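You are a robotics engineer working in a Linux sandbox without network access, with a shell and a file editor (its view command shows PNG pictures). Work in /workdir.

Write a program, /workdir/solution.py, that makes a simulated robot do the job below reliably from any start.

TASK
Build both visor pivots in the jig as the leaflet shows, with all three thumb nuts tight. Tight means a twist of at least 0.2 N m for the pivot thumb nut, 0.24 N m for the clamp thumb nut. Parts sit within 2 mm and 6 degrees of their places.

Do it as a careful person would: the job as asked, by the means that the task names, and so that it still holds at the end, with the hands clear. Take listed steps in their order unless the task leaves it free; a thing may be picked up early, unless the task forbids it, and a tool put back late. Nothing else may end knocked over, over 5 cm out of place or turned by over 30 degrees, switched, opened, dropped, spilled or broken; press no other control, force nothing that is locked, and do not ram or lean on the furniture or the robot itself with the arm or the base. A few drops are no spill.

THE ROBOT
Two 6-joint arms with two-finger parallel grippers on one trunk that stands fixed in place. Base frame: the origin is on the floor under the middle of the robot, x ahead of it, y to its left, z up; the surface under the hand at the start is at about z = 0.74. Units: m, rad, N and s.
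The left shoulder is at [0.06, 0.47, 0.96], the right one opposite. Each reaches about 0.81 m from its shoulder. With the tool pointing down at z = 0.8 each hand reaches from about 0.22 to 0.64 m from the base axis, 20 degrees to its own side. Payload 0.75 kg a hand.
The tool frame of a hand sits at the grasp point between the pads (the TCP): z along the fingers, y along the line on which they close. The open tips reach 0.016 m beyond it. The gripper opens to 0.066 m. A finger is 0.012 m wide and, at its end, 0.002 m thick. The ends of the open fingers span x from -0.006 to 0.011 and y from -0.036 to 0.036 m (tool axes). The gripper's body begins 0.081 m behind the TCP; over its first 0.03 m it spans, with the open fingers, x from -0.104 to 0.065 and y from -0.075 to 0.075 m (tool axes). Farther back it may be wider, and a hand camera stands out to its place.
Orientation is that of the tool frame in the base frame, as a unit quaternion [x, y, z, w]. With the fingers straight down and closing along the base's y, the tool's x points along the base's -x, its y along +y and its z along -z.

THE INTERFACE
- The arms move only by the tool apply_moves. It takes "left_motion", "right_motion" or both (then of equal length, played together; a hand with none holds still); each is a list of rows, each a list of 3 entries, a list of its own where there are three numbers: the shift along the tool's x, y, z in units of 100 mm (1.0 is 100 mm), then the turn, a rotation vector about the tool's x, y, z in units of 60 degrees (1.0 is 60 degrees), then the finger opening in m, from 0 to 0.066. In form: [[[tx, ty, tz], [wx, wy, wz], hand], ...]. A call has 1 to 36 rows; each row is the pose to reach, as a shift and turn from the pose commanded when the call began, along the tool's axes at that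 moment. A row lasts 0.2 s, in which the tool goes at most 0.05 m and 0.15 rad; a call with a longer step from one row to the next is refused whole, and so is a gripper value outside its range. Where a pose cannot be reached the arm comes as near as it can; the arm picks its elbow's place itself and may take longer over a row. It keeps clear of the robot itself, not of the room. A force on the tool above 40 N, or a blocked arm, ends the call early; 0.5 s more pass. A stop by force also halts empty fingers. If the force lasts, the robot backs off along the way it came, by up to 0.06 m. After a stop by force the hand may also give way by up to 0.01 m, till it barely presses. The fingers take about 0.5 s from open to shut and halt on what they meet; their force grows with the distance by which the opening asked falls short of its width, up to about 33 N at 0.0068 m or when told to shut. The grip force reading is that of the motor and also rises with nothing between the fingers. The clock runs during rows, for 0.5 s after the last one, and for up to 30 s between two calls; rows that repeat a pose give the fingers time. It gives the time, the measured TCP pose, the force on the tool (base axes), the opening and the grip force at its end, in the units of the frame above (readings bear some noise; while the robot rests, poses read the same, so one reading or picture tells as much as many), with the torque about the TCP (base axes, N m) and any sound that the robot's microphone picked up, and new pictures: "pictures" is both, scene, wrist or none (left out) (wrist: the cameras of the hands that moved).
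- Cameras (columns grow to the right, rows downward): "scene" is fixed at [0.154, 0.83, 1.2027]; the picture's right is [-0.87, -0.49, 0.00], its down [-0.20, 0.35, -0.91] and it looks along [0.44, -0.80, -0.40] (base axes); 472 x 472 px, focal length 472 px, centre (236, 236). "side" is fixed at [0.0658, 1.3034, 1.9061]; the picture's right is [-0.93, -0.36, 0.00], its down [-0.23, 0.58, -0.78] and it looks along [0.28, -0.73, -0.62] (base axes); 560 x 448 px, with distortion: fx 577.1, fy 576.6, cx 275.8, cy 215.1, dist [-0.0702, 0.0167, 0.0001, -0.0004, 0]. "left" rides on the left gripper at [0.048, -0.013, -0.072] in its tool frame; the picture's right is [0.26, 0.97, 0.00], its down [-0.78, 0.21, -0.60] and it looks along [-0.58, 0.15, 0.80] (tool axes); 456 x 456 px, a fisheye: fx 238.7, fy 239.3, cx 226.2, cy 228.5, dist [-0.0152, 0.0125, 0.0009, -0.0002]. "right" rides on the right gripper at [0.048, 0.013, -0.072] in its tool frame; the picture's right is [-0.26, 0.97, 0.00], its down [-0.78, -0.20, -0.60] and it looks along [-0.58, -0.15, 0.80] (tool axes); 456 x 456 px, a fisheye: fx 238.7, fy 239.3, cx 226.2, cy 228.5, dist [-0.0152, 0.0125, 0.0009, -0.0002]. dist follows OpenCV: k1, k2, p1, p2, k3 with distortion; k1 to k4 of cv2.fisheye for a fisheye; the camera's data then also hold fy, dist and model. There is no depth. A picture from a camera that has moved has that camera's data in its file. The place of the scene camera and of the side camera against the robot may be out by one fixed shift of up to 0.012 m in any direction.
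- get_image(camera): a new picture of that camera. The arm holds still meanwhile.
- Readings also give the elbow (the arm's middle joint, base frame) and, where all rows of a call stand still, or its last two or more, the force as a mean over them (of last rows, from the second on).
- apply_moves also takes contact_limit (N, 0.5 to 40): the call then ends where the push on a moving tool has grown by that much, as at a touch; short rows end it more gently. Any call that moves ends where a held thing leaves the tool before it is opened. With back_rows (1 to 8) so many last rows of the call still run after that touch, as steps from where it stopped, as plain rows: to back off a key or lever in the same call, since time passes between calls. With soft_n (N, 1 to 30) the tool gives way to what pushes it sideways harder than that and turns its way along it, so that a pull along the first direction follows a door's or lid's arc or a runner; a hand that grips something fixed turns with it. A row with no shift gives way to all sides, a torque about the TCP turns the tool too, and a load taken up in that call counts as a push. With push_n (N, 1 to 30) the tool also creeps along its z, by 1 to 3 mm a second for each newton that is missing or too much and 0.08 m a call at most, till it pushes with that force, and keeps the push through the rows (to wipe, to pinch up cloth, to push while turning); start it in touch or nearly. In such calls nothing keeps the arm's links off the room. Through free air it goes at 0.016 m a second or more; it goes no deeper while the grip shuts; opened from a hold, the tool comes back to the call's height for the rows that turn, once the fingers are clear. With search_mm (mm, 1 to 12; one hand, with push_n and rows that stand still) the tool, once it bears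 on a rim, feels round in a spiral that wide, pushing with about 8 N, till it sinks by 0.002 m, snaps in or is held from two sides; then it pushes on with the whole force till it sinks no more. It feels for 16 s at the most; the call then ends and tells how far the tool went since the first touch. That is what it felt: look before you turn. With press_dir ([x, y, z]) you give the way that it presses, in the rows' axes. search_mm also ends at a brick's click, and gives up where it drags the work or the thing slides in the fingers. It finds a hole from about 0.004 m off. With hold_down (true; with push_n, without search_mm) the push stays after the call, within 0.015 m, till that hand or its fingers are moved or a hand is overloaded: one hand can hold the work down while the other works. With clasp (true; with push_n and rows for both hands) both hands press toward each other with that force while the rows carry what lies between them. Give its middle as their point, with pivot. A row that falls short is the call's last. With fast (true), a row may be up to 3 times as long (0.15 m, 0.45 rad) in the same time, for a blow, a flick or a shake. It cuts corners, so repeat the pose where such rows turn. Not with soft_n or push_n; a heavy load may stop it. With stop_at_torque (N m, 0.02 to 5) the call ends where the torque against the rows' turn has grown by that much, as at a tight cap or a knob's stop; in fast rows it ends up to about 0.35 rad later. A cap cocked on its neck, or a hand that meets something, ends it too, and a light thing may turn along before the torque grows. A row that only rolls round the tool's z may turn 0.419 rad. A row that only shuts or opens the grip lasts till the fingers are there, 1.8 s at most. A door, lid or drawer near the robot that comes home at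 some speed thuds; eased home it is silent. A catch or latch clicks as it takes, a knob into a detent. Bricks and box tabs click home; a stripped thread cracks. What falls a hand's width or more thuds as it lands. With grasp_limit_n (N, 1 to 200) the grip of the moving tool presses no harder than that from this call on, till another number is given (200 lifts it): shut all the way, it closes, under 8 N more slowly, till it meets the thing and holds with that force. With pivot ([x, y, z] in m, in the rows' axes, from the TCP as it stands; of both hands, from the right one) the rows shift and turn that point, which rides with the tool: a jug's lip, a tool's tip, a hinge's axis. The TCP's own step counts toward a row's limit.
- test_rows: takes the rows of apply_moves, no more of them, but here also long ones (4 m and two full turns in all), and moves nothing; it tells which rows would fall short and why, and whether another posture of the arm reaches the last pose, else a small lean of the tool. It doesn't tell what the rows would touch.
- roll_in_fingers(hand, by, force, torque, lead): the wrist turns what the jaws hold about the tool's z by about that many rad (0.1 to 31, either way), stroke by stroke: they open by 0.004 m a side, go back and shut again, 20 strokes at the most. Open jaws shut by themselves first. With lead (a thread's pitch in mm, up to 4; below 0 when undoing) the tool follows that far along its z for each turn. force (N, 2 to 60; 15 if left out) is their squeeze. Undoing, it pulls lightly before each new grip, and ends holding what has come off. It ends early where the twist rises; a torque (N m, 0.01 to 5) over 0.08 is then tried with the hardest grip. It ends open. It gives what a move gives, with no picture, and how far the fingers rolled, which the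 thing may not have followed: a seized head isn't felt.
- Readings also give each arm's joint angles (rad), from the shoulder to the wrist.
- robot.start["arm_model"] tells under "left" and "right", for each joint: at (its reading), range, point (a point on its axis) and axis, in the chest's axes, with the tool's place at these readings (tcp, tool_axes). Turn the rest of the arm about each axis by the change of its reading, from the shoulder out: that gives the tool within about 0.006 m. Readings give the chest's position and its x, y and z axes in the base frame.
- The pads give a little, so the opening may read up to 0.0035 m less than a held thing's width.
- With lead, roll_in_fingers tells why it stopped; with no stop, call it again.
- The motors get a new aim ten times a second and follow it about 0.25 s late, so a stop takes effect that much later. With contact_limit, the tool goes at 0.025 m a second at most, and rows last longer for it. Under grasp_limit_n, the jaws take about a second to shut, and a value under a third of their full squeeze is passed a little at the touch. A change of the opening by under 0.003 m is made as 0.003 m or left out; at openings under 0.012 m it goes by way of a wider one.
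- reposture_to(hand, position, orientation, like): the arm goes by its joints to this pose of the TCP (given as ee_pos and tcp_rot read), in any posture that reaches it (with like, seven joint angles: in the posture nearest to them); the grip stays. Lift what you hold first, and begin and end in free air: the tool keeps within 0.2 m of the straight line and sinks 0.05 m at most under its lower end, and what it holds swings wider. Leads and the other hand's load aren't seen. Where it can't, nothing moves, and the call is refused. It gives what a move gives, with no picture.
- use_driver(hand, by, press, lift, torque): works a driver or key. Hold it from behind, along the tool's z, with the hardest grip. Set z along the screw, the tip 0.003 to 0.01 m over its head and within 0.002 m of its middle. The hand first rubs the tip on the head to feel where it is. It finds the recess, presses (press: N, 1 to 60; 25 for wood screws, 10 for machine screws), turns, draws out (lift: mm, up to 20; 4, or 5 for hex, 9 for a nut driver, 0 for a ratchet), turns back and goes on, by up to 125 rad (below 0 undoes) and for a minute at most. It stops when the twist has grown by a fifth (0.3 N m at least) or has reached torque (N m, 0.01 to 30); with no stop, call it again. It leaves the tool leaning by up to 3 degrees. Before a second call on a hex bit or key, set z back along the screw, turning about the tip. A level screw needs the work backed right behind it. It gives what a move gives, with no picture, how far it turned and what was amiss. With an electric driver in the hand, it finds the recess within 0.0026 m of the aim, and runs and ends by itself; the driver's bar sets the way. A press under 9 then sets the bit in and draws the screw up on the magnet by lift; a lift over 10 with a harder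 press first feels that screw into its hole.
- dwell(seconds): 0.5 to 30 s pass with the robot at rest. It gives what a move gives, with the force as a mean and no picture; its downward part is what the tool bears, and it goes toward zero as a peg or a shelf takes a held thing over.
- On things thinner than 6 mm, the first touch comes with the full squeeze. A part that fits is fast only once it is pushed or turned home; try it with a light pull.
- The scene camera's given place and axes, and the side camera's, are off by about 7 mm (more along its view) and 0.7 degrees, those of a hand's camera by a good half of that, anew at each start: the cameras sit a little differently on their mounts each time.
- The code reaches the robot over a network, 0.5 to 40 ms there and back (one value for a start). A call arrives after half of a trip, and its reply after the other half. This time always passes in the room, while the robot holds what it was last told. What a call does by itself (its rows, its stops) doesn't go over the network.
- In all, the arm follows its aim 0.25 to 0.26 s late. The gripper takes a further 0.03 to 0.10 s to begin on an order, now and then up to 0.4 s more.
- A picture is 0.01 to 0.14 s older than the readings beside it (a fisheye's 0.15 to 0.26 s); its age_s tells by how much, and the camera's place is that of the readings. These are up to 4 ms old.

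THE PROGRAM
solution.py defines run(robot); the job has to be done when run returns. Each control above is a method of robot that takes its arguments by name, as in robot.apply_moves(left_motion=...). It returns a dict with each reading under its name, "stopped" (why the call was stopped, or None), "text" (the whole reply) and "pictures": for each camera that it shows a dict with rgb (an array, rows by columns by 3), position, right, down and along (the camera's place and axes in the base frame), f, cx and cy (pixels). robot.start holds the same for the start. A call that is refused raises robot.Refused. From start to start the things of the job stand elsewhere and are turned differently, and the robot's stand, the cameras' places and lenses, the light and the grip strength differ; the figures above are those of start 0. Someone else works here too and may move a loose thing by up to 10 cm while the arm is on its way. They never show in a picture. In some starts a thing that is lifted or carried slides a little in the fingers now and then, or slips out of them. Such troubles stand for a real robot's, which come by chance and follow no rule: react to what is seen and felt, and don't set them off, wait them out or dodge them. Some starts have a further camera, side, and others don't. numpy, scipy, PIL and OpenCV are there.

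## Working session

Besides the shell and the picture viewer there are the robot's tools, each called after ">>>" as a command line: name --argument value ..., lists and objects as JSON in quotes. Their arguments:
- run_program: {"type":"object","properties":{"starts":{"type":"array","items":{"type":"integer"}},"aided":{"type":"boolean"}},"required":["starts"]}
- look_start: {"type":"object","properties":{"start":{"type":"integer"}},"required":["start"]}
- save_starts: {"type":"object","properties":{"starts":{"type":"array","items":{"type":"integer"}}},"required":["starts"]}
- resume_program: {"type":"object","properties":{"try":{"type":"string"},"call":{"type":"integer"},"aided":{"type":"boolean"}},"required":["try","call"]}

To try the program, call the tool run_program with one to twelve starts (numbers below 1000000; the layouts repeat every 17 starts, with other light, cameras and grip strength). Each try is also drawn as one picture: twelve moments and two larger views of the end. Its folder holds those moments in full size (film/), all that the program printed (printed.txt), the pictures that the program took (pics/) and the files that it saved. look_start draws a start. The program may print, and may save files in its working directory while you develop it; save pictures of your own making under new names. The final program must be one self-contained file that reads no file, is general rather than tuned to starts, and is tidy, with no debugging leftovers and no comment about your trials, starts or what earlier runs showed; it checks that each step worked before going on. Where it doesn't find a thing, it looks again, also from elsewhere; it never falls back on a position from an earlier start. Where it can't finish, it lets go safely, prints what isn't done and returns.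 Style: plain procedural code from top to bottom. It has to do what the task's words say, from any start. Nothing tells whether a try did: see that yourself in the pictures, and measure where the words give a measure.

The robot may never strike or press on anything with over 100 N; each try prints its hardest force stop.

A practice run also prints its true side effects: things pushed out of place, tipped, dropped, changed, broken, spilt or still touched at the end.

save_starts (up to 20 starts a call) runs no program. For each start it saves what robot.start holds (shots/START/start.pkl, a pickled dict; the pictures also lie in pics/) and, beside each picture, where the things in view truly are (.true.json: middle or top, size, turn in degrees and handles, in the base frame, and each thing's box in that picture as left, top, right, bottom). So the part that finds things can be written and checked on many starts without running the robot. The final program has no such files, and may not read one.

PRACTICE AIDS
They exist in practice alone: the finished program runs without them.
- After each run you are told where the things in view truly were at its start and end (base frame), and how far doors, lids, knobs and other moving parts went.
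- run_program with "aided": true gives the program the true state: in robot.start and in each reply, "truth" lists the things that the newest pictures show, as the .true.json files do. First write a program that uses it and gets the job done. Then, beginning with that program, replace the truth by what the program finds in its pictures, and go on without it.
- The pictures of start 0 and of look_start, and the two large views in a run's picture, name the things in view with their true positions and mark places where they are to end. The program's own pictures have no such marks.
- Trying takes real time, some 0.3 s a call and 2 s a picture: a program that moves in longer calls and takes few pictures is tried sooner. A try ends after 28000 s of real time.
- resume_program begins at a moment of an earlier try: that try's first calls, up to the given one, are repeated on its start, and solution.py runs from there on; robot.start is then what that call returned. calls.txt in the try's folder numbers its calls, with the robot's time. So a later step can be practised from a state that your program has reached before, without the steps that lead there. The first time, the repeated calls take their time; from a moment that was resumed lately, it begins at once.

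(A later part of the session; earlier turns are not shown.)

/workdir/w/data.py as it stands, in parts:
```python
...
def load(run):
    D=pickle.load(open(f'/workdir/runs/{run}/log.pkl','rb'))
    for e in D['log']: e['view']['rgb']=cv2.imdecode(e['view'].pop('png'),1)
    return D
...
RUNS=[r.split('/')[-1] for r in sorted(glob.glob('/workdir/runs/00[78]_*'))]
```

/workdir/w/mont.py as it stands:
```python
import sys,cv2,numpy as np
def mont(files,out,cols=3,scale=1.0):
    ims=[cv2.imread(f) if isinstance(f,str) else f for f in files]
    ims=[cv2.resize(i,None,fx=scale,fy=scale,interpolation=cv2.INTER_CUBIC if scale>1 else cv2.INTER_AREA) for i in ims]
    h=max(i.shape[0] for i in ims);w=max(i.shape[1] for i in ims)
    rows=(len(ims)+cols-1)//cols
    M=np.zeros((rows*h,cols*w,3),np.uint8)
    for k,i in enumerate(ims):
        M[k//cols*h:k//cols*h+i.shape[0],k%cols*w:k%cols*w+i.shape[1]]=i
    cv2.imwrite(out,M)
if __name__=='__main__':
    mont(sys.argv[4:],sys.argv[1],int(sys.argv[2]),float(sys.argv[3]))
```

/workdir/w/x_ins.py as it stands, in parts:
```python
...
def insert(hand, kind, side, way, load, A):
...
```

```bash
cd /workdir && python w/dbg.py 017_start35 660 900 'found|next|again|arrive|risen|placed' | cut -c1-150 | head -150
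```

```text
661 1500s examine nut [368.6 60.3 740 0 0] [737.8 1.7] True 0.73
662 take left nut [-0.6 -0.3 0 0 0 0] 0.53
669 hover [3.6 0.5 23.1 21.4 -15.2 2361.9] {i .6} {i[-0.1 -0.3 0.3 | 2 -29 0] .61} {w[0.3 -1.2 -1 | -0 4 1] .64}
670 p11.5 aim[0 0] miss[-3.6 1.2 0.1] tilt[22 -3] Fz1.5 {i .69} {w[3.4 -0.2 0.8 | -0 -2 6] .47}
671 p11.5 aim[0 0] miss[1.8 1.2 1.5] tilt[4 -6] Fz3.3 {i .7} {w[-1.7 0.4 -1 | 0 1 -11] .69}
672 p11.5 aim[0 0] miss[-1 -0.4 0.7] tilt[-4 -2] Fz1.5 {i .71} {w .68}
673 p11.5 aim[0.2 0] miss[-0.7 1.1 0.4] tilt[13 -6] Fz3.7 {i .72} {w .71}
674 p11.5 aim[0.2 0] miss[0 0.2 -0.8] tilt[-5 -4] Fz1.3 {i .74} {w .7}
675 p11.5 aim[0.6 -0.4] miss[0.3 0.3 -0] tilt[1 -1] Fz1.1 {i .71} {w .67}
676 p11.5 aim[0.4 -0.8] miss[0 -0.8 -0.4] tilt[19 -12] Fz3.1 {i .71} {w .64}
677 p11.5 aim[1 -0.4] miss[0.2 -0.4 -1.4] tilt[-12 0] Fz0.3 {i .71} {w .66}
678 p11.5 aim[1.2 -0.2] miss[0.4 0.2 0.8] tilt[-3 0] Fz3 {i .7} {w .67}
679 p11.5 aim[1.2 -0.6] miss[0.2 -0.2 -2.4] tilt[41 -16] Fz1.6 {i[0.3 -0.3 0.6 | -1 -34 -0] .7} {w .68}
680 home [-0.1 -0.1 9 41.8 -15.6 2358.7] F [-8.5 15.6 11]
682 stroke 6.4 [-0.5 1.3 0.4] 0.0 {w[-1.2 0.4 1.8 | -1 -3 9] .59}
682 TRUE nut 0 [0.6 -0.4 7.2 0 0 -179] 0
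687 stroke 6.7 [-0.2 -0.2 5.3] 0.2 {w .58}
687 TRUE nut 0 [0.6 -0.4 6.2 0 0 -119] 0
693 stroke 5.9 [-0.9 0.2 -0.4] 2.9 {w .6}
693 TRUE nut 0 [0.6 -0.4 5.2 0 0 -61] 0
698 stroke 4.9 [0.3 0.2 -1.2] 2.7 {w .65}
698 TRUE nut 0 [-0.3 -0.9 4.2 0 0 -18] 0
703 stroke 3.3 [-0.4 0.1 -2.3] 2.1 {w .62}
703 TRUE nut 0 [-0.3 -0.9 4.2 0 0 42] 0
709 stroke 3.3 [-0.3 0 2.5] 0.9 {w .58}
709 TRUE nut 0 [0.6 -0.4 3.2 0 0 100] 0
715 stroke 2.1 [-0.4 1.8 -4.8] 2.2 {w .61}
715 TRUE nut 0 [-0.3 -0.9 2.2 0 0 162] 0
721 twist 2.16 0.1 0.03 24.1
722 twist 2.22 0.11 0.04 24.1
723 twist 2.28 0.14 0.06 24.1
724 twist 2.34 0.15 0.03 24.1
725 twist 2.4 0.09 0.07 24.1
726 twist 2.46 0.09 0.03 24.1
728 stroke 1.1 [-1 0.6 -0.7] -0.2 {w .55}
728 TRUE nut 0 [-0.3 -0.9 1.2 0 0 -126] 0
731 > apply_moves ['stopped in row 6 (left hand): the torque grew by the amount asked; the commanded pose is now t
734 twist -0.75 0.12 0.2 16.5
735 twist -0.69 0.2 0.19 16.5
736 twist -0.63 0.15 0.19 16.5
737 twist -0.57 0.19 0.28 16.5
738 twist -0.51 0.22 0.29 16.5
739 twist -0.45 0.26 0.33 16.2
740 twist -0.39 0.38 0.4 16.2
744 TRUE nut 0 [-0.3 -0.9 1.2 0 0 158] 0 {w[-1.1 0.1 0.4 | 3 2 -11] .68}
744 1665s ===== ('nut', 1)
747 1674s examine nut [372.1 -288.4 748 -149.6 0] [747.4 4.3] True 0.66
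748 take right nut [0.4 0.6 0 0 0 0] 0.59
755 hover [-3.1 -2.6 22.7 12.8 -16.1 1574.5] {i[1.3 -0.9 0.2 | 1 -7 0] .6} {i .63} {w .62}
756 p11.5 aim[0 0] miss[-1.9 -0.9 -0.8] tilt[32 -31] Fz9.6 {i[0.1 0.1 0.7 | -0 -50 -0] .65} {w .58}
757 p11.5 aim[0 0] miss[-1.9 -2.5 2.3] tilt[-22 21] Fz9 {i[-1.7 0.5 -0.5 | -2 29 -0] .72} {w .58}
758 p11.5 aim[0 0] miss[-0.4 0.5 1.7] tilt[31 -38] Fz6.9 {i[0.4 0 0.5 | -6 -44 -0] .74} {w .58}
759 p11.5 aim[0.2 -0.2] miss[-1.1 1.2 2.3] tilt[16 -23] Fz9.3 {i .75} {w .61}
760 p11.5 aim[0.2 -0.4] miss[0.4 0.6 1.5] tilt[-6 -0] Fz10.1 {i .76} {w .63}
761 p11.5 aim[0 -0.6] miss[-0.5 -0.9 -2.6] tilt[28 -28] Fz8.4 {i[0.3 0.1 0 | -1 -37 0] .79} {w .59}
762 home [-0.4 -0.9 8.8 28.7 -28.1 1572.8] F [-3.1 -3.2 11]
764 stroke 7.7 [-0.6 -1.5 -2.3] 0.0 {w[-0.1 0.9 -1.3 | -2 1 11] .63}
764 TRUE nut 1 [0.1 0.5 7.2 0 0 -105] 0
770 stroke 6.9 [2.3 2.3 8.3] -1.1 {w[0.5 -1.3 1.2 | 3 -2 -4] .74}
770 TRUE nut 1 [0.1 0.5 6.2 0 0 -51] 0
776 stroke 6.9 [1.7 -0.3 0.2] 3.0 {w .65}
776 TRUE nut 1 [0.1 0.5 5.2 0 0 -2] 0
781 stroke 4.9 [0.8 0.1 -0.8] 3.1 {w .62}
781 TRUE nut 1 [0.1 0.5 4.2 0 0 52] 0
786 stroke 4.1 [1.1 0.1 -1.9] 2.7 {w .62}
786 TRUE nut 1 [0.1 0.5 4.2 0 0 113] 0
791 stroke 3.5 [1.3 -1 -0.8] 1.8 {w .65}
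791 TRUE nut 1 [0.1 0.5 3.2 0 0 173] 0
796 stroke 1.4 [1.1 -0.7 -3.4] 1.4 {w[0.5 -1.1 -0.4 | -1 1 1] .65}
796 TRUE nut 1 [0.1 0.5 2.2 0 0 -127] 0
802 twist 2.16 0.08 0.07 24.1
803 twist 2.22 0.06 -0.01 24.1
804 twist 2.28 -0.01 0.02 24.1
805 twist 2.34 0.07 -0.01 24.1
807 stroke 1.4 [-0.1 -0.4 2] -0.3 {w[0.3 1.2 0 | 0 -0 4] .62}
807 TRUE nut 1 [0.1 0.5 1.2 0 0 -47] 0
810 > apply_moves ['stopped in row 7 (right hand): the torque grew by the amount asked; the commanded pose is now 
813 twist -0.28 0.11 0.17 24.1
814 twist -0.22 0.19 0.27 24.1
815 twist -0.16 0.2 0.21 24.1
816 twist -0.1 0.17 0.3 24.1
817 twist -0.04 0.19 0.22 24.1
818 twist 0.02 0.16 0.19 23.8
819 twist 0.08 0.11 0.18 23.2
820 twist 0.14 0.17 0.26 23.0
821 twist 0.2 0.15 0.19 23.0
822 twist 0.26 0.18 0.28 22.7
823 twist 0.32 0.25 0.24 22.7
824 twist 0.38 0.26 0.25 22.7
825 twist 0.44 0.08 0.14 22.4
827 stroke 0.1 [-0.1 0.4 -0.3] 0.7 {w .65}
827 TRUE nut 1 [0.1 0.5 1.2 0 0 -123] 0
830 > apply_moves ['stopped in row 6 (right hand): the torque grew by the amount asked; the commanded pose is now 
833 twist -1.02 0.3 0.34 16.2
834 twist -0.96 -0.06 -0.06 14.0
835 twist -0.9 -0.02 0.04 12.6
836 twist -0.84 0.12 0.1 11.8
837 twist -0.78 0.13 0.14 10.9
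838 twist -0.72 0.05 -0.01 8.7
840 stroke 0.4 [0.2 2.5 0.4] 0.6 {w .69}
840 TRUE nut 1 [0.6 -0.4 1.2 0 0 -122] 0
844 > apply_moves ['stopped in row 3 (right hand): the torque grew by the amount asked; the commanded pose is now 
847 twist -2.44 -0.05 -0.04 23.0
848 twist -2.38 0.05 -0.04 22.4
849 twist -2.32 0.09 0.14 22.1
850 twist -2.26 0.09 0.04 21.6
852 stroke 1.1 [-1.9 0.5 0.4] 0.8 {w .61}
852 TRUE nut 1 [0.1 0.5 1.2 0 0 -124] 0
855 > apply_moves ['stopped in row 3 (right hand): the torque grew by the amount asked; the commanded pose is now 
858 twist -2.31 0.11 0.06 22.4
859 twist -2.25 0.2 0.15 22.1
860 > apply_moves ['stopped in row 1 (right hand): the held thing left the tool; the commanded pose is now the mea
863 stroke 1.6 [-1.8 -1.3 1.4] 0.9 {w[-1.1 0.7 0.3 | -0 1 -6] .62}
863 TRUE nut 1 [0.6 -0.4 1.2 0 0 -125] 0
866 > apply_moves ['stopped in row 3 (right hand): the torque grew by the amount asked; the commanded pose is now 
869 twist -2.25 0.1 0.11 23.0
870 twist -2.19 0.22 0.19 22.7
871 twist -2.13 0.17 0.13 21.8
872 twist -2.07 -0.11 -0.1 16.5
874 stroke 1.4 [-2.7 1.7 1.9] 1.7 {w .63}
874 TRUE nut 1 [-0.3 -0.9 1.2 0 0 -127] 0
878 > apply_moves ['stopped in row 4 (right hand): the torque grew by the amount asked; the commanded pose is now 
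881 twist -1.4 0.28 0.39 24.4
882 twist -1.34 0.26 0.39 24.6
883 twist -1.28 0.29 0.3 24.9
884 twist -1.22 0.19 0.28 24.9
885 twist -1.16 0.2 0.25 24.9
886 twist -1.1 0.19 0.16 24.6
887 twist -1.04 0.01 0.05 24.4
889 stroke 1.9 [1.4 -0.2 1.4] 2.6 {w .64}
889 TRUE nut 1 [-0.3 -0.9 1.2 0 0 -127] 0
892 > apply_moves ['stopped in row 3 (right hand): the torque grew by the amount asked; the commanded pose is now 
895 twist -2.34 0.26 0.3 24.9
896 twist -2.28 0.18 0.22 24.9
897 twist -2.22 0.15 0.21 24.9
898 twist -2.16 0.11 0.16 24.6
899 twist -2.1 0.06 0.11 24.4
```

```bash
cd /workdir && sed -n 685,720p runs/017_start35/calls.txt | cut -c1-150; grep -c reposture runs/017_start35/calls.txt; cat w/x_nut.py | head -80
```

```text
685 1557.5 s apply_moves
686 1558.2 s apply_moves
687 1561.9 s apply_moves
688 1565.1 s apply_moves
689 1566.6 s apply_moves
690 1567.3 s apply_moves
691 1571.3 s apply_moves
692 1572.0 s apply_moves
693 1575.9 s apply_moves
694 1578.5 s apply_moves
695 1579.2 s apply_moves
696 1582.5 s apply_moves
697 1583.3 s apply_moves
698 1587.3 s apply_moves
699 1589.5 s apply_moves
700 1590.2 s apply_moves
701 1596.0 s apply_moves
702 1596.7 s apply_moves
703 1600.6 s apply_moves
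704 1603.8 s apply_moves
705 1605.6 s apply_moves
706 1606.8 s apply_moves
707 1610.1 s apply_moves
708 1610.8 s apply_moves
709 1614.8 s apply_moves
710 1618.0 s apply_moves
711 1619.5 s apply_moves
712 1620.4 s apply_moves
713 1625.8 s apply_moves
714 1626.5 s apply_moves
715 1630.4 s apply_moves
716 1633.6 s apply_moves
717 1635.3 s apply_moves
718 1636.0 s apply_moves
719 1639.0 s apply_moves
720 1639.9 s apply_moves
21
def roll(hand, angle, n=None, rest=0, **o):
    n = n or int(abs(angle) / 0.41) + 1
    arms[hand]['command'] = arms[hand]['command'] + np.r_[np.zeros(5), angle * arms[hand]['sense']]
    return send(hand, [np.r_[np.zeros(5), angle * min(k, n) / n] for k in range(1, n + 1 + rest)], **o)
def where(what, hand='right'):
    r = state['reply']; Y = [t['yaw'] for t in r.get('truth') or [] if t['name'] in ('clamp thumb nut', 'pivot jig')]
    note(what, 'q7 %.1f deg' % np.degrees(read_joints(hand)[5]), Y, 'F', np.array(r[hand + '_ft_force']), 'tz', r[hand + '_torque'][2], 'gap %.1f' % gap_of(hand), r[hand + '_grip_force'],
         None if arms[hand]['command'] is None else (read_joints(hand) - arms[hand]['command']) * 1e3)
def run(robot):
    restore(robot)
    hand = 'right'; arms[hand]['opening'] = 38.5
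    regain_command(hand)
    bear(hand, [shift(z=2) @ tool(hand)], None)
    roll(hand, -4, pictures='wrist', rest=1); where('back')
    set_fingers(hand, 0, grasp_limit_n=200, pictures='wrist'); where('hard')
    for a, n in [(0.05, 1)] * 4 + [(0.1, 1)] * 6 + [(0.3, 1)] * 3 + [(1.6, 4)]:
        roll(hand, a, n, pictures='wrist'); where('%.2f' % a)
        if arms[hand]['command'] is None: regain_command(hand)
    set_fingers(hand, 38.5, pictures='wrist'); where('open')
    move(hand, shift(z=50) @ tool(hand), pace=10)
    rng = np.random.default_rng(0); out = []
    for point in ((416, -40), (455, -95)):
        goal = flat(*point, 835, 0.6) @ DOWN
        travel(hand, goal); q0 = posture(hand, goal) - arms[hand]['errors'][:6]
        for name, swing, pattern in (('A', (12, 0, -20, 20, 20, 20), (1, 1, 0, 0)), ('B', (20, 0, -30, 35, 35, 35), (1, 1, .5, 0, 0)), ('C', (20, 0, 30, -35, -35, 35), (1, 1, .5, 0, 0)), ('D', (12, 0, -20, 20, 20, 20), (1, 1, .5, .2, 0, 0)), ('E', (0, 0, 0, 0, 0, 0), (0, 0))):
            for k in range(9):
                q = q0 + rng.uniform(-2, 2, 6) / 1000
                up = np.array([0, -60, 0, 0, 0, 0]) / 1000
                play(hand, [q + up + np.array(swing) / 1000 * f for f in pattern] + [q + up / 3, q, q])
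                out.append((point, name, q, read_joints(hand)))
    pickle.dump(out, open('peck.pkl', 'wb'))
```

```bash
cd /workdir && cat w/t_plan.py; ls shots; for r in 34 35 36 37 39 40; do echo == $r; grep -E "pull|jig at|stopped in" runs/017_start$r/dbg.txt | grep -v torque | cut -c1-130 | head -24; done
```

```text
import sys,time;sys.path.insert(0,'w')
from data import *
import os;os.chdir('/tmp')
g=lib(*sorted(glob.glob('/workdir/src/[a-z]_*.py')),'/workdir/src/dev.py');G=type('G',(),g);g['note']=lambda *a:None
for r in sys.argv[1:] or RUNS:
    D,th=calibrated(g,r);G.state.update(things=th,built=[]);G.TRUTH.clear()
    for t in truths(D):G.TRUTH[t['name'],round(t['centre'][1],2)]=t
    G.state['loose']=G.true_parts();t0=time.time()
    P=[];j0=G.show(th['jig'])
    try:
        for k in range(6):
            p=G.next_pull()
            if not p: break
            P.append(p[0][0]+'%d,%d'%tuple(p[1][:2]));th['jig']=G.shift(*p[1])@th['jig']
    except Exception as e: print(r,e,P);continue
    print(r,'front',G.state['front'],j0[[0,1,3]],P,th['jig'][:2,3],'%.1f'%(time.time()-t0))
    for p in G.state['loose']:
        c=G.apply(p['pose'],G.SHAPES[p['kind']]['corners'])
        if max(G.level_at(x) for x in c)>741: p['pose'][2,3]=748
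    o=[]
    for kind,side in G.STEPS:
        place=G.apply(th['jig'],G.fitting_point(kind,side));other=G.apply(th['jig'],G.fitting_point(kind,1-side))
        part=min((p for p in G.state['loose'] if p['kind']==kind),key=lambda p:(other-place)[1]*G.middle_of(p)[1]);s=kind[:3]+':'
        for k in range(3):
            pl=G.plan_fitting(part,side)
            if pl: s+=pl[0][0].upper();break
            t0=time.time();pl=G.plan_move(part,G.fitters(kind,side))
            if not pl: s+='NONE';break
            s+=pl[0][0]+'%d'%np.degrees(G.tilt_of(pl[1]@G.DOWN))+('(%ds)'%(time.time()-t0) if time.time()-t0>3 else '');T=pl[3]@G.inv(pl[1]);part['pose']=G.flat(*T[:2,3],G.level_at(T[:3,3]),G.yaw_of(T))
        o.append(s);G.state['loose']=[p for p in G.state['loose'] if p is not part]
    print('    ',*o)
0
1
10
11
12
13
14
15
16
2
3
4
5
6
7
8
9
== 34
[39 122s] pull left [509.3  -7.1 771.8] [-54.9  58.2   0. ] 0.36
[44 130s]    pulled [-55.2  59.    0.8] 11.2
[49 140s] jig at [460.   52.5 740.  156.    0. ]
[52 149s] pull right [453.8  50.9 771.5] [ -84.6 -111.6    0. ] 0.36
[56 158s]    pulled [ -84.5 -113.8    1.1] 11.2
[63 175s] jig at [ 375.   -62.5  740.  -166.2    0. ]
[66 184s] pull left [369.1 -63.4 771.5] [  8.5 -28.8   0. ] 0.36
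[70 190s]   > apply_moves ['stopped in row 7 (left hand): the force on the tool passed its limit at 40 N (the readings are from af
[71 191s]    pulled [  7.8 -19.9   0.2] 11.2
[76 202s] jig at [ 385.   -80.   740.  -161.4    0. ]
[77 204s] pull left [379.2 -84.5 771.3] [  5.6 -19.2   0. ] 0.4
[81 210s]   > apply_moves ['stopped in row 5 (left hand): the force on the tool passed its limit at 40 N (the readings are from af
[82 210s]    pulled [-0.3 -7.7  0.4] 12.0
[87 221s] jig at [ 385.   -90.   740.  -164.6    0. ]
[90 230s] pull right [378.1 -91.5 768.2] [ -8.9 -17.9   0. ] 0.0
[95 236s]    pulled [ -7.5 -18.7   0.1] 7.2
[101 250s] jig at [ 377.5 -107.5  740.  -160.6    0. ]
[128 308s] jig at [ 375.  -110.   740.  -161.8    0. ]
[219 537s] jig at [ 375.  -110.   740.  -162.7    0. ]
[312 762s]   > apply_moves ['stopped in row 2 (right hand): the held thing left the tool; the commanded pose is now the measured o
== 35
[44 137s] pull right [472.2 -46.3 770.8] [-34.9 -35.8   0. ] 0.08
[48 143s]    pulled [-36.8 -33.7   0.6] 8.1
[54 160s] jig at [440.  -80.  740.  146.4   0. ]
[56 168s] pull left [435.8 -79.7 771.5] [-33.9  49.5   0. ] 0.44
[59 173s]   > apply_moves ['stopped in row 4 (left hand): the force on the tool passed its limit at 40 N (the readings are from af
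[60 173s]    pulled [-5.4  9.7  1.8] 12.3
[65 184s] jig at [432.5 -70.  740.  145.6   0. ]
[67 192s] pull right [431.4 -69.4 768.9] [-25.1 -16.4   0. ] 0.0
[74 201s]    pulled [-19.4 -15.1   0.3] 7.3
[79 216s] jig at [415.  -87.5 740.  151.4   0. ]
[81 225s] pull left [411.2 -84.9 771.9] [-36.   34.7   0. ] 0.4
[84 230s]   > apply_moves ['stopped in row 5 (left hand): the force on the tool passed its limit at 40 N (the readings are from af
[85 230s]    pulled [-6.3  8.6  0.3] 12.0
[90 241s] jig at [410.  -77.5 740.  150.8   0. ]
[91 243s] pull left [405.1 -75.7 771.2] [-28.7  27.8   0. ] 0.36
[95 249s]    pulled [-22.5  30.4   3.4] 11.5
[100 259s] jig at [387.5 -47.5 740.  151.2   0. ]
[164 391s] jig at [387.5 -47.5 740.  152.    0. ]
[505 1095s] jig at [385.  -47.5 740.  152.2   0. ]
[604 1343s] jig at [385.  -50.  740.  152.4   0. ]
[657 1480s] jig at [385.  -50.  740.  152.3   0. ]
[860 1863s]   > apply_moves ['stopped in row 1 (right hand): the held thing left the tool; the commanded pose is now the measured 
== 36
[53 168s]   > apply_moves ['stopped in row 5 (left hand): the held thing left the tool; the commanded pose is now the measured one
[77 214s] jig at [487.5 205.  740.   24.    0. ]
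[362 791s] jig at [487.5 205.  740.   24.    0. ]
[412 921s] jig at [487.5 205.  740.   23.8   0. ]
[508 1155s] jig at [487.5 205.  740.   23.5   0. ]
== 37
[39 120s] pull left [546.2  -4.1 772.8] [-35.8  34.9   0. ] 0.52
[43 126s]    pulled [-36.2  36.3   0.5] 14.1
[48 138s] jig at [512.5  35.  740.   -5.6   0. ]
[49 140s] pull left [510.7  32.2 769.8] [-114.6  111.7    0. ] 0.24
[54 149s]    pulled [-108.8  110.1    4.3] 10.1
[59 161s] jig at [407.5 142.5 740.  -14.1   0. ]
[216 485s]   > apply_moves ['stopped in row 1 (left hand): the held thing left the tool; the commanded pose is now the measured on
== 39
[40 124s] pull right [533.7 -34.9 771.1] [-70.1 -38.6   0. ] 0.32
[44 131s]    pulled [-68.8 -37.5   1.9] 11.2
[50 148s] jig at [465.  -75.  740.   77.8   0. ]
[52 156s] pull left [463.6 -73.5 772.3] [-38.6  31.7   0. ] 0.48
[56 163s]    pulled [-38.6  32.3   1.4] 13.299999999999999
[61 174s] jig at [427.5 -42.5 740.   90.6   0. ]
[62 176s] pull left [425.1 -41.7 771.3] [-22.7  19.6   0. ] 0.24
[66 182s]    pulled [-22.1  18.8   1.5] 10.1
[71 193s] jig at [405.  -22.5 740.   96.9   0. ]
[171 412s] jig at [405.  -25.  740.   94.4   0. ]
[178 435s]   > apply_moves ['stopped in row 4 (right hand): the held thing left the tool; the commanded pose is now the measured o
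[201 479s] jig at [400.  -32.5 740.   95.9   0. ]
[211 503s]   > apply_moves ['stopped in row 4 (right hand): the held thing left the tool; the commanded pose is now the measured o
== 40
[45 145s] pull left [456.9  48.3 768. ] [-25.2  16.3   0. ] 0.04
[49 151s]    pulled [-24.2  15.8   0.6] 7.8
[54 162s] jig at [435.   62.5 740.   92.9   0. ]
[57 171s] pull right [434.   62.6 772.4] [-37.6 -33.    0. ] 0.36
[61 177s]    pulled [-36.5 -32.2   2. ] 11.5
[68 195s] jig at [400.   32.5 740.   84.5   0. ]
[147 358s]   > apply_moves ['stopped in row 1 (left hand): the held thing left the tool; the commanded pose is now the measured on
[306 665s] jig at [400.   32.5 740.   85.5   0. ]
[357 788s] jig at [400.   32.5 740.   85.4   0. ]
```

```bash
cd /workdir && cat w/data.py | head -60; cat > w/t_lay.py <<'E'
import json,glob,pickle,numpy as np
for s in range(17):
    T={}
    for f in glob.glob(f'shots/{s}/pics/*.true.json')+glob.glob(f'shots/{s}/*.true.json'):
        d=json.load(open(f))
        for t in (d if isinstance(d,list) else d.get('things',d.get('truth'))): T[t['name'],tuple(t['centre'][:2])]=t
    o=[]
    for (n,_),t in sorted(T.items()):
        if 'jig' in n or 'board' in n or 'table' in n or 'bench' in n or 'leaf' in n: o.append('%s %d %d y%d%s'%(n[:9],t['centre'][0]*1e3,t['centre'][1]*1e3,t.get('yaw',0),' '+str(t.get('size')) if 'tab' in n or 'bench' in n else ''))
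    print(s,' | '.join(o))
E
python w/t_lay.py
```

```text
import pickle,cv2,numpy as np,glob,sys
sys.path.insert(0,'/workdir/w')
from mont import mont
def load(run):
    D=pickle.load(open(f'/workdir/runs/{run}/log.pkl','rb'))
    for e in D['log']: e['view']['rgb']=cv2.imdecode(e['view'].pop('png'),1)
    return D
def lib(*files):
    g={'note':print,'keep':lambda *a,**k:None};files=files or sorted(glob.glob('/workdir/src/[a-z]_*.py'))
    for f in files: exec(compile(open(f).read(),f,'exec'),g)
    return g
np.set_printoptions(suppress=True,precision=1,linewidth=220)
NAMES={'pivot jig':'jig','back plate':'plate','ratchet wheel':'wheel','pawl':'pawl','buffer':'buffer','release catch':'catch','pivot cover':'cover','pivot thumb nut':'nut','clamp thumb nut':'clamp'}
def draw(g,view,items,s=3,crop=True,pad=14,gam=.7,size=None,dots=True):
    U=[]
    for kind,T in items:
        rows=g['visible_edges'](kind,T,view,[i for i in items if i[1] is not T]);u=g['project'](view,g['apply'](g['inv'](g['camera'](view))@T,rows[:,:3]));U.append(u)
    u=np.concatenate(U) if U else np.zeros((0,2))
    a,b=(np.maximum(U[0].min(0)-pad,0).astype(int),np.minimum(U[0].max(0)+pad,455).astype(int)) if crop else (np.zeros(2,int),np.array([456,456]))
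    if (b-a).min()<5: a,b=np.zeros(2,int),np.array([456,456])
    if size: s=size/(b-a).max()
    im=cv2.resize(view['rgb'][a[1]:b[1],a[0]:b[0],::-1],None,fx=s,fy=s,interpolation=cv2.INTER_CUBIC);im=((im/255.)**gam*255).astype(np.uint8)
    fr=g['is_free'](g['prepare'](view),u)
    for p,f in zip((u-a+.5)*s-.5,fr) if dots else (): cv2.circle(im,(int(round(p[0])),int(round(p[1]))),1 if s>3.5 else 0,(255,0,255) if f else (0,255,0),-1)
    return im
def setup(g,D):
    g['state'].clear();g['arms'].clear()
    for h in ('left','right'): g['set_up_arm'](h,D['start'])
def truths(D):
    T={}
    for L in [D['start'].get('truth')]+[e['truth'] for e in D['log']]:
        for t in L or []:
            if not any(n==t['name'] and np.linalg.norm(np.array(c)-t['centre'])<.01 for n,c in T): T[t['name'],tuple(t['centre'])]=t
    return list(T.values())
def calibrated(g,r):
    D=load(r);setup(g,D);er,th,fr=pickle.load(open(f'/workdir/runs/{r}/cal.pkl','rb'));g['state']['front']=fr
    for h in er:g['arms'][h].update(er[h])
    return D,th
RUNS=[r.split('/')[-1] for r in sorted(glob.glob('/workdir/runs/00[78]_*'))]
0 pivot jig 505 -12 y-24
1 pivot jig 476 -48 y134
2 pivot jig 481 202 y-156
3 pivot jig 546 -5 y0
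4 pivot jig 507 35 y-13
5 pivot jig 531 -32 y-84
6 pivot jig 460 50 y-90
7 pivot jig 464 109 y149
8 pivot jig 510 0 y-90
9 pivot jig 460 118 y-126
10 pivot jig 420 74 y176
11 pivot jig 513 84 y-163
12 pivot jig 428 -132 y175
13 pivot jig 425 89 y158
14 pivot jig 473 122 y119
15 pivot jig 484 27 y5
16 pivot jig 460 50 y-90
```

```bash
cd /workdir && export OMP_NUM_THREADS=1 OPENBLAS_NUM_THREADS=1; cat > w/t_lay.py <<'E'
import sys;sys.path.insert(0,'w')
from data import *
for r in RUNS:
    er,th,fr=pickle.load(open(f'/workdir/runs/{r}/cal.pkl','rb'))
    f=lambda T:'%4d %4d y%4d'%(T[0,3],T[1,3],np.degrees(np.arctan2(T[1,0],T[0,0])))
    print('%2d'%(int(r.split('start')[1])%17),r,'front',fr,'jig',f(th['jig']),'| L',f(th['left']),'| R',f(th['right']))
E
python w/t_lay.py | sort -n; ls runs/*/cal.pkl | wc -l
```

```text
 0 007_start0 front 282.5 jig  509   -7 y 156 | L  506  305 y   1 | R  497 -301 y   0
 1 007_start1 front 237.5 jig  474  -47 y 134 | L  444  255 y  -2 | R  434 -353 y   0
 2 008_start19 front 235.0 jig  483  205 y  23 | L  440  458 y   0 | R  455 -148 y   0
 3 008_start20 front 235.0 jig  548   -5 y   0 | L  420  339 y   2 | R  445 -257 y   0
 4 008_start21 front 287.5 jig  516   36 y 167 | L  506  312 y  -1 | R  499 -288 y   7
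 5 008_start22 front 230.0 jig  533  -34 y  95 | L  425  242 y   1 | R  441 -358 y   0
 7 008_start24 front 235.0 jig  458  111 y 149 | L  442  370 y  -1 | R  435 -252 y   0
 8 008_start25 front 292.5 jig  511    0 y  89 | L  485  275 y   0 | R  471 -308 y   0
 9 008_start26 front 242.5 jig  458  124 y  55 | L  432  411 y   0 | R  442 -199 y   0
10 008_start27 front 245.0 jig  421   70 y 175 | L  425  456 y   0 | R  443 -157 y  -1
12 008_start29 front 245.0 jig  424 -135 y 174 | L  440  249 y   0 | R  406 -368 y  -2
13 008_start30 front 202.5 jig  422   91 y 158 | L  383  410 y   0 | R  383 -223 y  -5
14 008_start31 front 242.5 jig  475  121 y 119 | L  441  454 y   0 | R  418 -158 y  -1
15 008_start32 front 237.5 jig  487   26 y   4 | L  398  379 y   0 | R  426 -248 y -14
18
```

View /workdir/runs/017_start34/film.png

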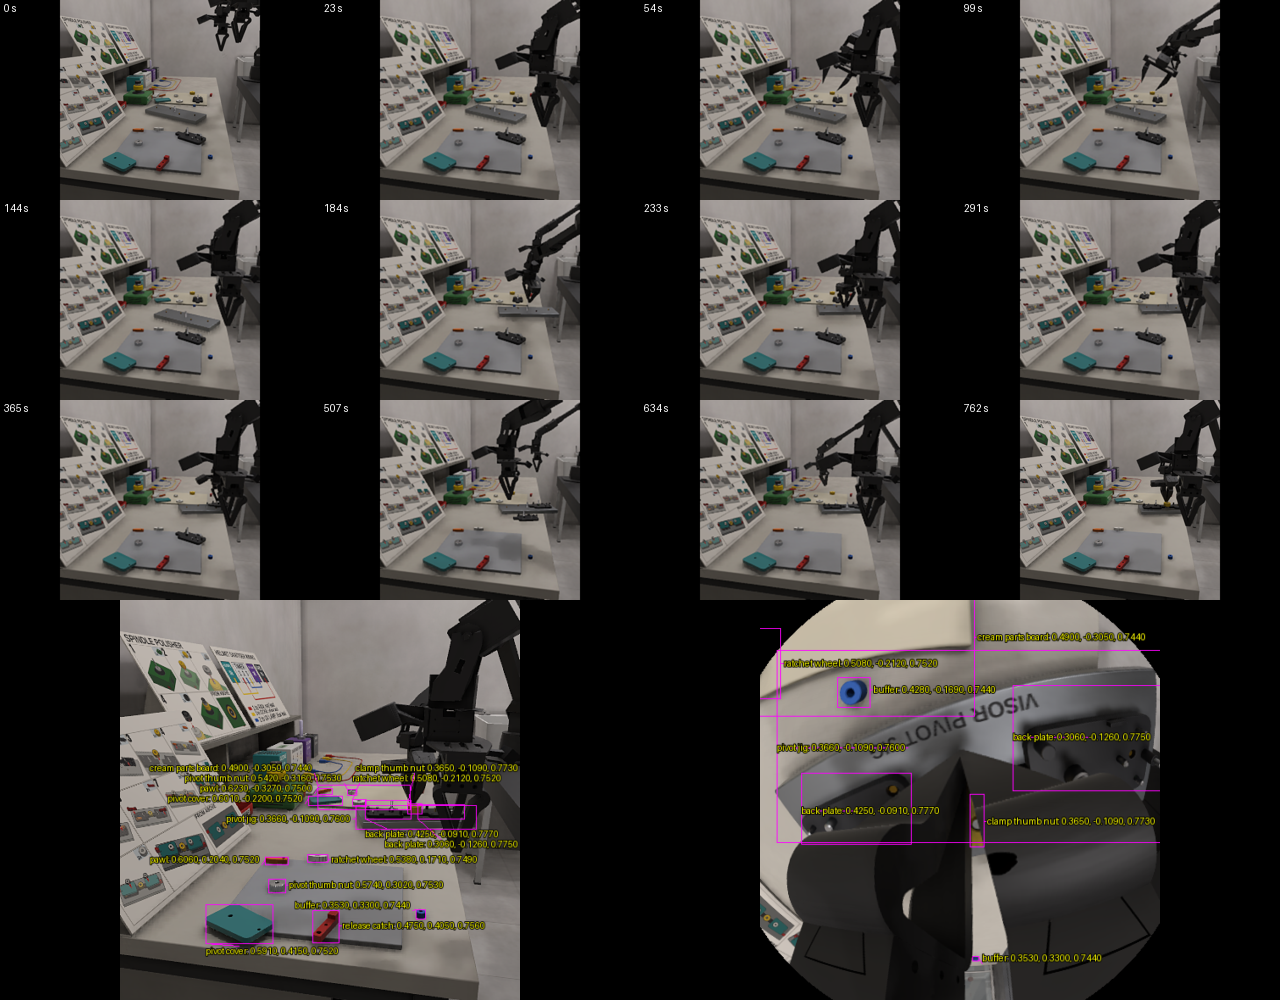

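```bash
cd /workdir && grep -h "passed its limit" runs/017_start3[45]/dbg.txt | cut -c1-700 | head -3; cat w/t_z.py | head -30; cat w/t_truth.py
```

```text
[70 190s]   > apply_moves ['stopped in row 7 (left hand): the force on the tool passed its limit at 40 N (the readings are from after the stop); the commanded pose is now the measured one']
[81 210s]   > apply_moves ['stopped in row 5 (left hand): the force on the tool passed its limit at 40 N (the readings are from after the stop); the commanded pose is now the measured one']
[59 173s]   > apply_moves ['stopped in row 4 (left hand): the force on the tool passed its limit at 40 N (the readings are from after the stop); the commanded pose is now the measured one']
import sys;sys.path.insert(0,'w')
from data import *
from collections import Counter
g=lib();G=type('G',(),g);C={}
for r in sys.argv[1:]:
    D=pickle.load(open(f'/workdir/runs/{r}/log.pkl','rb'));G.arms.update(D['arms'])
    print(r,'front',D['state']['front'],'jig',G.apply(D['state']['things']['jig'],G.SHAPES['jig']['corners'])[:,0].min())
    for e in D['log']:
        if e['tag'] not in('over','placed'):continue
        P=(G.view_tool(e['view'])@e['held'] if 'held' in e else e['pose'])[:3,3]
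        L=[t for t in e['truth'] or [] if NAMES.get(t['name'])==e['kind']]
        if not L: continue
        t=min(L,key=lambda t:np.linalg.norm(np.array(t['centre'][:2])*1e3-P[:2]))
        C.setdefault((e['kind'],e['tag']),Counter())[round(t['foot_top_z'][0]*1e3-759)]+=1
for k in C: print(k,sorted(C[k].items()))
import sys;sys.path.insert(0,'w')
from data import *
D=pickle.load(open(f'/workdir/runs/{sys.argv[1]}/log.pkl','rb'));last=None
for e in D['log']:
    L=e['truth'] or [];J=[t for t in L if t['name']=='pivot jig']
    if not J: continue
    s=sorted(((round((t['yaw']-J[0]['yaw']+90)%180-90),t['tilt'],t['foot_top_z'][0]) for t in L if NAMES.get(t['name'])==sys.argv[2] and np.linalg.norm(np.subtract(t['centre'],J[0]['centre']))<.13))
    if s!=last: print(e['call'],e['tag'],e.get('kind'),s,end=' | ')
    last=s
```

```bash
cd /workdir && cat > w/t_lev.py <<'E'
import re,glob,sys,numpy as np,collections
R=collections.defaultdict(list)
for f in sorted(glob.glob('runs/%s_*/dbg.txt'%sys.argv[1])):
    for l in open(f):
        m=re.search(r"===== \('(\w+)'",l)
        if m: kind=m[1]
        p=[[float(x) for x in s.split()] for s in re.findall(r'\[([-\d. e+]*)\]',l.split(']',1)[1])] if ']' in l and ('peck' in l or 'home' in l or 'placed' in l) and '>' not in l else None
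        if p and ' peck' in l:
            if p[3][2]>6 and abs(p[1][2])<4: R[kind,'contact '+l.split('peck')[1].split()[0]].append(p[1][2])
        elif p and 'home' in l: R[kind,'home'].append(p[0][2])
        elif p and 'placed' in l and kind in l: R[kind,'placed'].append(p[0][2])
for k in sorted(R): print(k,len(R[k]),np.percentile(R[k],[10,50,90]).round(1))
E
python w/t_lev.py 017
```

```text
('buffer', 'contact 7.6') 69 [1.  1.6 2.8]
('buffer', 'home') 3 [1.1 1.9 2.5]
('buffer', 'placed') 3 [0.6 1.2 1.6]
('catch', 'contact 7.6') 3 [-0.8 -0.6  1. ]
('catch', 'home') 2 [-0.5  0.3  1.1]
('catch', 'placed') 2 [0.3 0.5 0.7]
('clamp', 'contact 16.5') 3 [-1.3 -1.2 -1.1]
('clamp', 'home') 6 [ 6.4  7.2 10. ]
('clamp', 'placed') 54 [-0.3  3.   7. ]
('cover', 'contact 19.0') 3 [1.5 1.8 2.7]
('cover', 'home') 2 [1.7 1.8 1.8]
('cover', 'placed') 2 [1.6 1.8 2. ]
('nut', 'contact 11.5') 9 [-1.5  1.5  2.5]
('nut', 'home') 2 [8.8 8.9 9. ]
('nut', 'placed') 26 [0.6 2.1 6.8]
('pawl', 'contact 7.6') 19 [-0.2  1.3  2.5]
('pawl', 'home') 5 [-0.1  1.3  1.9]
('pawl', 'placed') 10 [0.4 0.9 1.5]
('plate', 'contact 6.0') 61 [-0.3  1.6  2.4]
('plate', 'home') 12 [0.3 1.2 2. ]
('plate', 'placed') 12 [0.7 1.  1.4]
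('wheel', 'contact 9.1') 3 [-0.2  0.2  0.6]
('wheel', 'home') 2 [0.4 1.  1.5]
('wheel', 'placed') 2 [-0.2  0.   0.2]
```

```bash
cd /workdir && export OMP_NUM_THREADS=1 OPENBLAS_NUM_THREADS=1; for r in 35 36 40; do echo; echo == $r; python w/t_truth.py 017_start$r pawl | cut -c1-2500; done
```

```text
== 35
22 survey None [] | 288 over pawl [(0, 0, 0.785)] | 289 over pawl [(0, 1, 0.775)] | 290 over pawl [(0, 0, 0.775)] | 291 over pawl [(0, 1, 0.775)] | 292 over pawl [(0, 1, 0.771)] | 293 over pawl [(0, 0, 0.77)] | 298 placed pawl [(0, 0, 0.767)] | 307 over pawl [(0, 0, 0.767), (0, 1, 0.79)] | 308 over pawl [(0, 0, 0.767), (0, 1, 0.775)] | 309 over pawl [(-1, 1, 0.775), (0, 0, 0.767)] | 310 over pawl [(-1, 0, 0.767), (-1, 0, 0.772)] | 315 placed pawl [(-1, 0, 0.767), (-1, 0, 0.767)] | 328 over buffer [(-3, 0, 0.767), (-1, 0, 0.767)] | 351 placed buffer [(-3, 0, 0.767), (0, 0, 0.767)] | 363 over catch [(-3, 0, 0.767), (-1, 0, 0.767)] | 370 placed catch [(-3, 0, 0.767), (0, 0, 0.767)] | 385 placed catch [(-3, 0, 0.767), (1, 0, 0.767)] | 402 over wheel [(-3, 0, 0.767), (2, 0, 0.767)] | 405 over wheel [(-3, 0, 0.767), (3, 0, 0.767)] | 437 placed pawl [(-4, 0, 0.767), (-2, 0, 0.767)] | 462 over cover [(-4, 0, 0.767), (-1, 0, 0.767)] | 463 over cover [(-4, 0, 0.767), (1, 0, 0.767)] | 464 over cover [(-4, 0, 0.767), (2, 0, 0.767)] | 465 over cover [(-4, 0, 0.767), (3, 0, 0.767)] | 467 over cover [(-4, 0, 0.767), (4, 0, 0.767)] | 472 over cover [(-4, 0, 0.767), (5, 0, 0.767)] | 521 over cover [(-4, 0, 0.767), (6, 0, 0.767)] | 524 over cover [(-3, 0, 0.767), (6, 0, 0.767)] | 622 over nut [(-4, 0, 0.767), (6, 0, 0.767)] | 623 over nut [(-3, 0, 0.767), (6, 0, 0.767)] | 625 over nut [(-3, 0, 0.767), (5, 0, 0.767)] | 627 over nut [(-2, 0, 0.767), (5, 0, 0.767)] | 676 over nut [(-3,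 0, 0.767), (5, 0, 0.767)] | 682 placed nut [(-2, 0, 0.767), (5, 0, 0.767)] | 687 placed nut [(-3, 0, 0.767), (5, 0, 0.767)] | 698 placed nut [(-2, 0, 0.767), (5, 0, 0.767)] | 709 placed nut [(-3, 0, 0.767), (5, 0, 0.767)] | 852 placed nut [(-3, 0, 0.767), (4, 0, 0.767)] | 863 placed nut [(-3, 0, 0.767), (2, 0, 0.767)] | 

== 36
22 survey None [] | 273 over pawl [(0, 1, 0.785)] | 274 over pawl [(0, 1, 0.77)] | 279 placed pawl [(-1, 0, 0.767)] | 299 over pawl [(-1, 0, 0.767), (-1, 2, 0.784)] | 300 over pawl [(-1, 0, 0.767), (-1, 2, 0.775)] | 301 over pawl [(-1, 2, 0.775), (1, 0, 0.767)] | 302 over pawl [(-1, 2, 0.775), (5, 0, 0.767)] | 303 over pawl [(-1, 2, 0.775), (10, 0, 0.767)] | 304 over pawl [(-1, 2, 0.775), (14, 0, 0.767)] | 305 over pawl [(-1, 2, 0.775), (15, 0, 0.767)] | 306 over pawl [(-1, 2, 0.775), (16, 0, 0.767)] | 307 over pawl [(-1, 2, 0.775), (17, 0, 0.767)] | 308 over pawl [(-1, 2, 0.77), (18, 0, 0.767)] | 313 placed pawl [(-1, 0, 0.767), (19, 0, 0.767)] | 325 over buffer [(-2, 0, 0.767), (19, 0, 0.767)] | 329 over buffer [(-2, 0, 0.767), (19, 1, 0.767)] | 332 over buffer [(-2, 0, 0.767), (19, 0, 0.767)] | 333 over buffer [(-2, 0, 0.767), (19, 1, 0.767)] | 335 over buffer [(-2, 0, 0.767), (19, 0, 0.767)] | 372 over buffer [(-2, 0, 0.767), (19, 1, 0.767)] | 373 over buffer [(-2, 0, 0.767), (19, 0, 0.767)] | 376 over buffer [(-2, 0, 0.767), (19, 1, 0.767)] | 378 over buffer [(-2, 0, 0.767), (19, 0, 0.767)] | 379 over buffer [(-2, 0, 0.767), (19, 1, 0.767)] | 380 over buffer [(-2, 0, 0.767), (19, 2, 0.767)] | 381 over buffer [(-2, 0, 0.767), (19, 1, 0.767)] | 382 over buffer [(-2, 0, 0.767), (18, 1, 0.767)] | 383 over buffer [(-2, 0, 0.767), (18, 2, 0.767)] | 384 over buffer [(-2, 0, 0.767), (18, 1, 0.767)] | 385 over buffer [(-2, 0, 0.767), (17, 1, 0.767)]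 | 410 survey None [(-2, 0, 0.767), (17, 0, 0.767)] | 422 over buffer [(-2, 0, 0.767), (17, 1, 0.767)] | 426 over buffer [(-2, 0, 0.767), (16, 1, 0.767)] | 429 over buffer [(-2, 0, 0.767), (11, 0, 0.767)] | 430 over buffer [(-2, 0, 0.767), (11, 2, 0.767)] | 431 over buffer [(-2, 0, 0.767), (11, 8, 0.767)] | 432 over buffer [(-2, 0, 0.767), (6, 0, 0.767)] | 433 over buffer [(-2, 0, 0.767), (5, 0, 0.767)] | 447 placed pawl [(-2, 0, 0.767), (0, 0, 0.767)] | 468 over buffer [(-2, 1, 0.767), (0, 0, 0.767)] | 469 over buffer [(0, 0, 0.767), (0, 3, 0.767)] | 470 over buffer [(0, 0, 0.767), (2, 1, 0.767)] | 471 over buffer [(0, 0, 0.767), (2, 2, 0.767)] | 472 over buffer [(1, 0, 0.767), (3, 2, 0.767)] | 473 over buffer [(1, 0, 0.767), (5, 5, 0.767)] | 474 over buffer [(1, 0, 0.767), (5, 2, 0.767)] | 475 over buffer [(2, 0, 0.767), (6, 2, 0.767)] | 476 over buffer [(2, 0, 0.767), (9, 4, 0.767)] | 477 over buffer [(2, 0, 0.767), (11, 3, 0.767)] | 478 over buffer [(3, 0, 0.767), (13, 2, 0.767)] | 480 over buffer [(3, 0, 0.767)

== 40
22 survey None [] | 243 over pawl [(-1, 0, 0.789)] | 244 over pawl [(0, 0, 0.775)] | 246 over pawl [(0, 1, 0.775)] | 249 over pawl [(-1, 1, 0.772)] | 250 over pawl [(-1, 1, 0.773)] | 251 over pawl [(-1, 1, 0.771)] | 256 placed pawl [(-1, 0, 0.767)] | 265 over pawl [(-1, 0, 0.767), (0, 3, 0.785)] | 266 over pawl [(-1, 0, 0.767), (0, 1, 0.775)] | 267 over pawl [(0, 0, 0.767), (0, 1, 0.775)] | 268 over pawl [(0, 0, 0.775), (4, 0, 0.767)] | 269 over pawl [(0, 0, 0.777), (9, 0, 0.767)] | 271 over pawl [(0, 1, 0.776), (9, 0, 0.767)] | 273 over pawl [(0, 1, 0.778), (9, 0, 0.767)] | 274 over pawl [(0, 1, 0.78), (9, 0, 0.767)] | 275 over pawl [(0, 2, 0.778), (9, 0, 0.767)] | 276 over pawl [(0, 1, 0.777), (9, 0, 0.767)] | 277 over pawl [(0, 1, 0.776), (9, 0, 0.767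)] | 278 over pawl [(0, 2, 0.779), (9, 0, 0.767)] | 279 over pawl [(0, 2, 0.781), (9, 0, 0.767)] | 304 survey None [(9, 0, 0.767)] | 316 over pawl [(0, 1, 0.782), (10, 0, 0.767)] | 317 over pawl [(-1, 1, 0.782), (13, 0, 0.767)] | 318 over pawl [(-1, 1, 0.779), (13, 0, 0.767)] | 319 over pawl [(0, 1, 0.781), (13, 0, 0.767)] | 322 over pawl [(0, 1, 0.779), (13, 0, 0.767)] | 324 over pawl [(0, 2, 0.78), (13, 0, 0.767)] | 325 over pawl [(0, 2, 0.781), (13, 0, 0.767)] | 326 over pawl [(0, 2, 0.778), (13, 0, 0.767)] | 327 over pawl [(0, 1, 0.777), (13, 0, 0.767)] | 329 over pawl [(0, 1, 0.778), (13, 0, 0.767)] | 330 over pawl [(0, 2, 0.78), (13, 0, 0.767)] | 355 survey None [(13, 0, 0.767)] | 367 over pawl [(0, 1, 0.783), (13, 0, 0.767)] | 368 over pawl [(0, 1, 0.78), (13, 0, 0.767)] | 370 over pawl [(0, 1, 0.781), (13, 0, 0.767)] | 371 over pawl [(0, 1, 0.782), (13, 0, 0.767)] | 372 over pawl [(0, 1, 0.78), (13, 0, 0.767)] | 373 over pawl [(0, 2, 0.779), (13, 0, 0.767)] | 374 over pawl [(-1, 0, 0.78), (13, 0, 0.767)] | 375 over pawl [(-1, 1, 0.778), (13, 0, 0.767)] | 376 over pawl [(0, 1, 0.777), (13, 0, 0.767)] | 377 over pawl [(0, 2, 0.779), (13, 0, 0.767)] | 378 over pawl [(0, 2, 0.778), (13, 0, 0.767)] | 379 over pawl [(0, 2, 0.78), (13, 0, 0.767)] | 380 over pawl [(0, 1, 0.778), (13, 0, 0.767)] | 381 over pawl [(0, 2, 0.781), (13, 0, 0.767)] | 
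```

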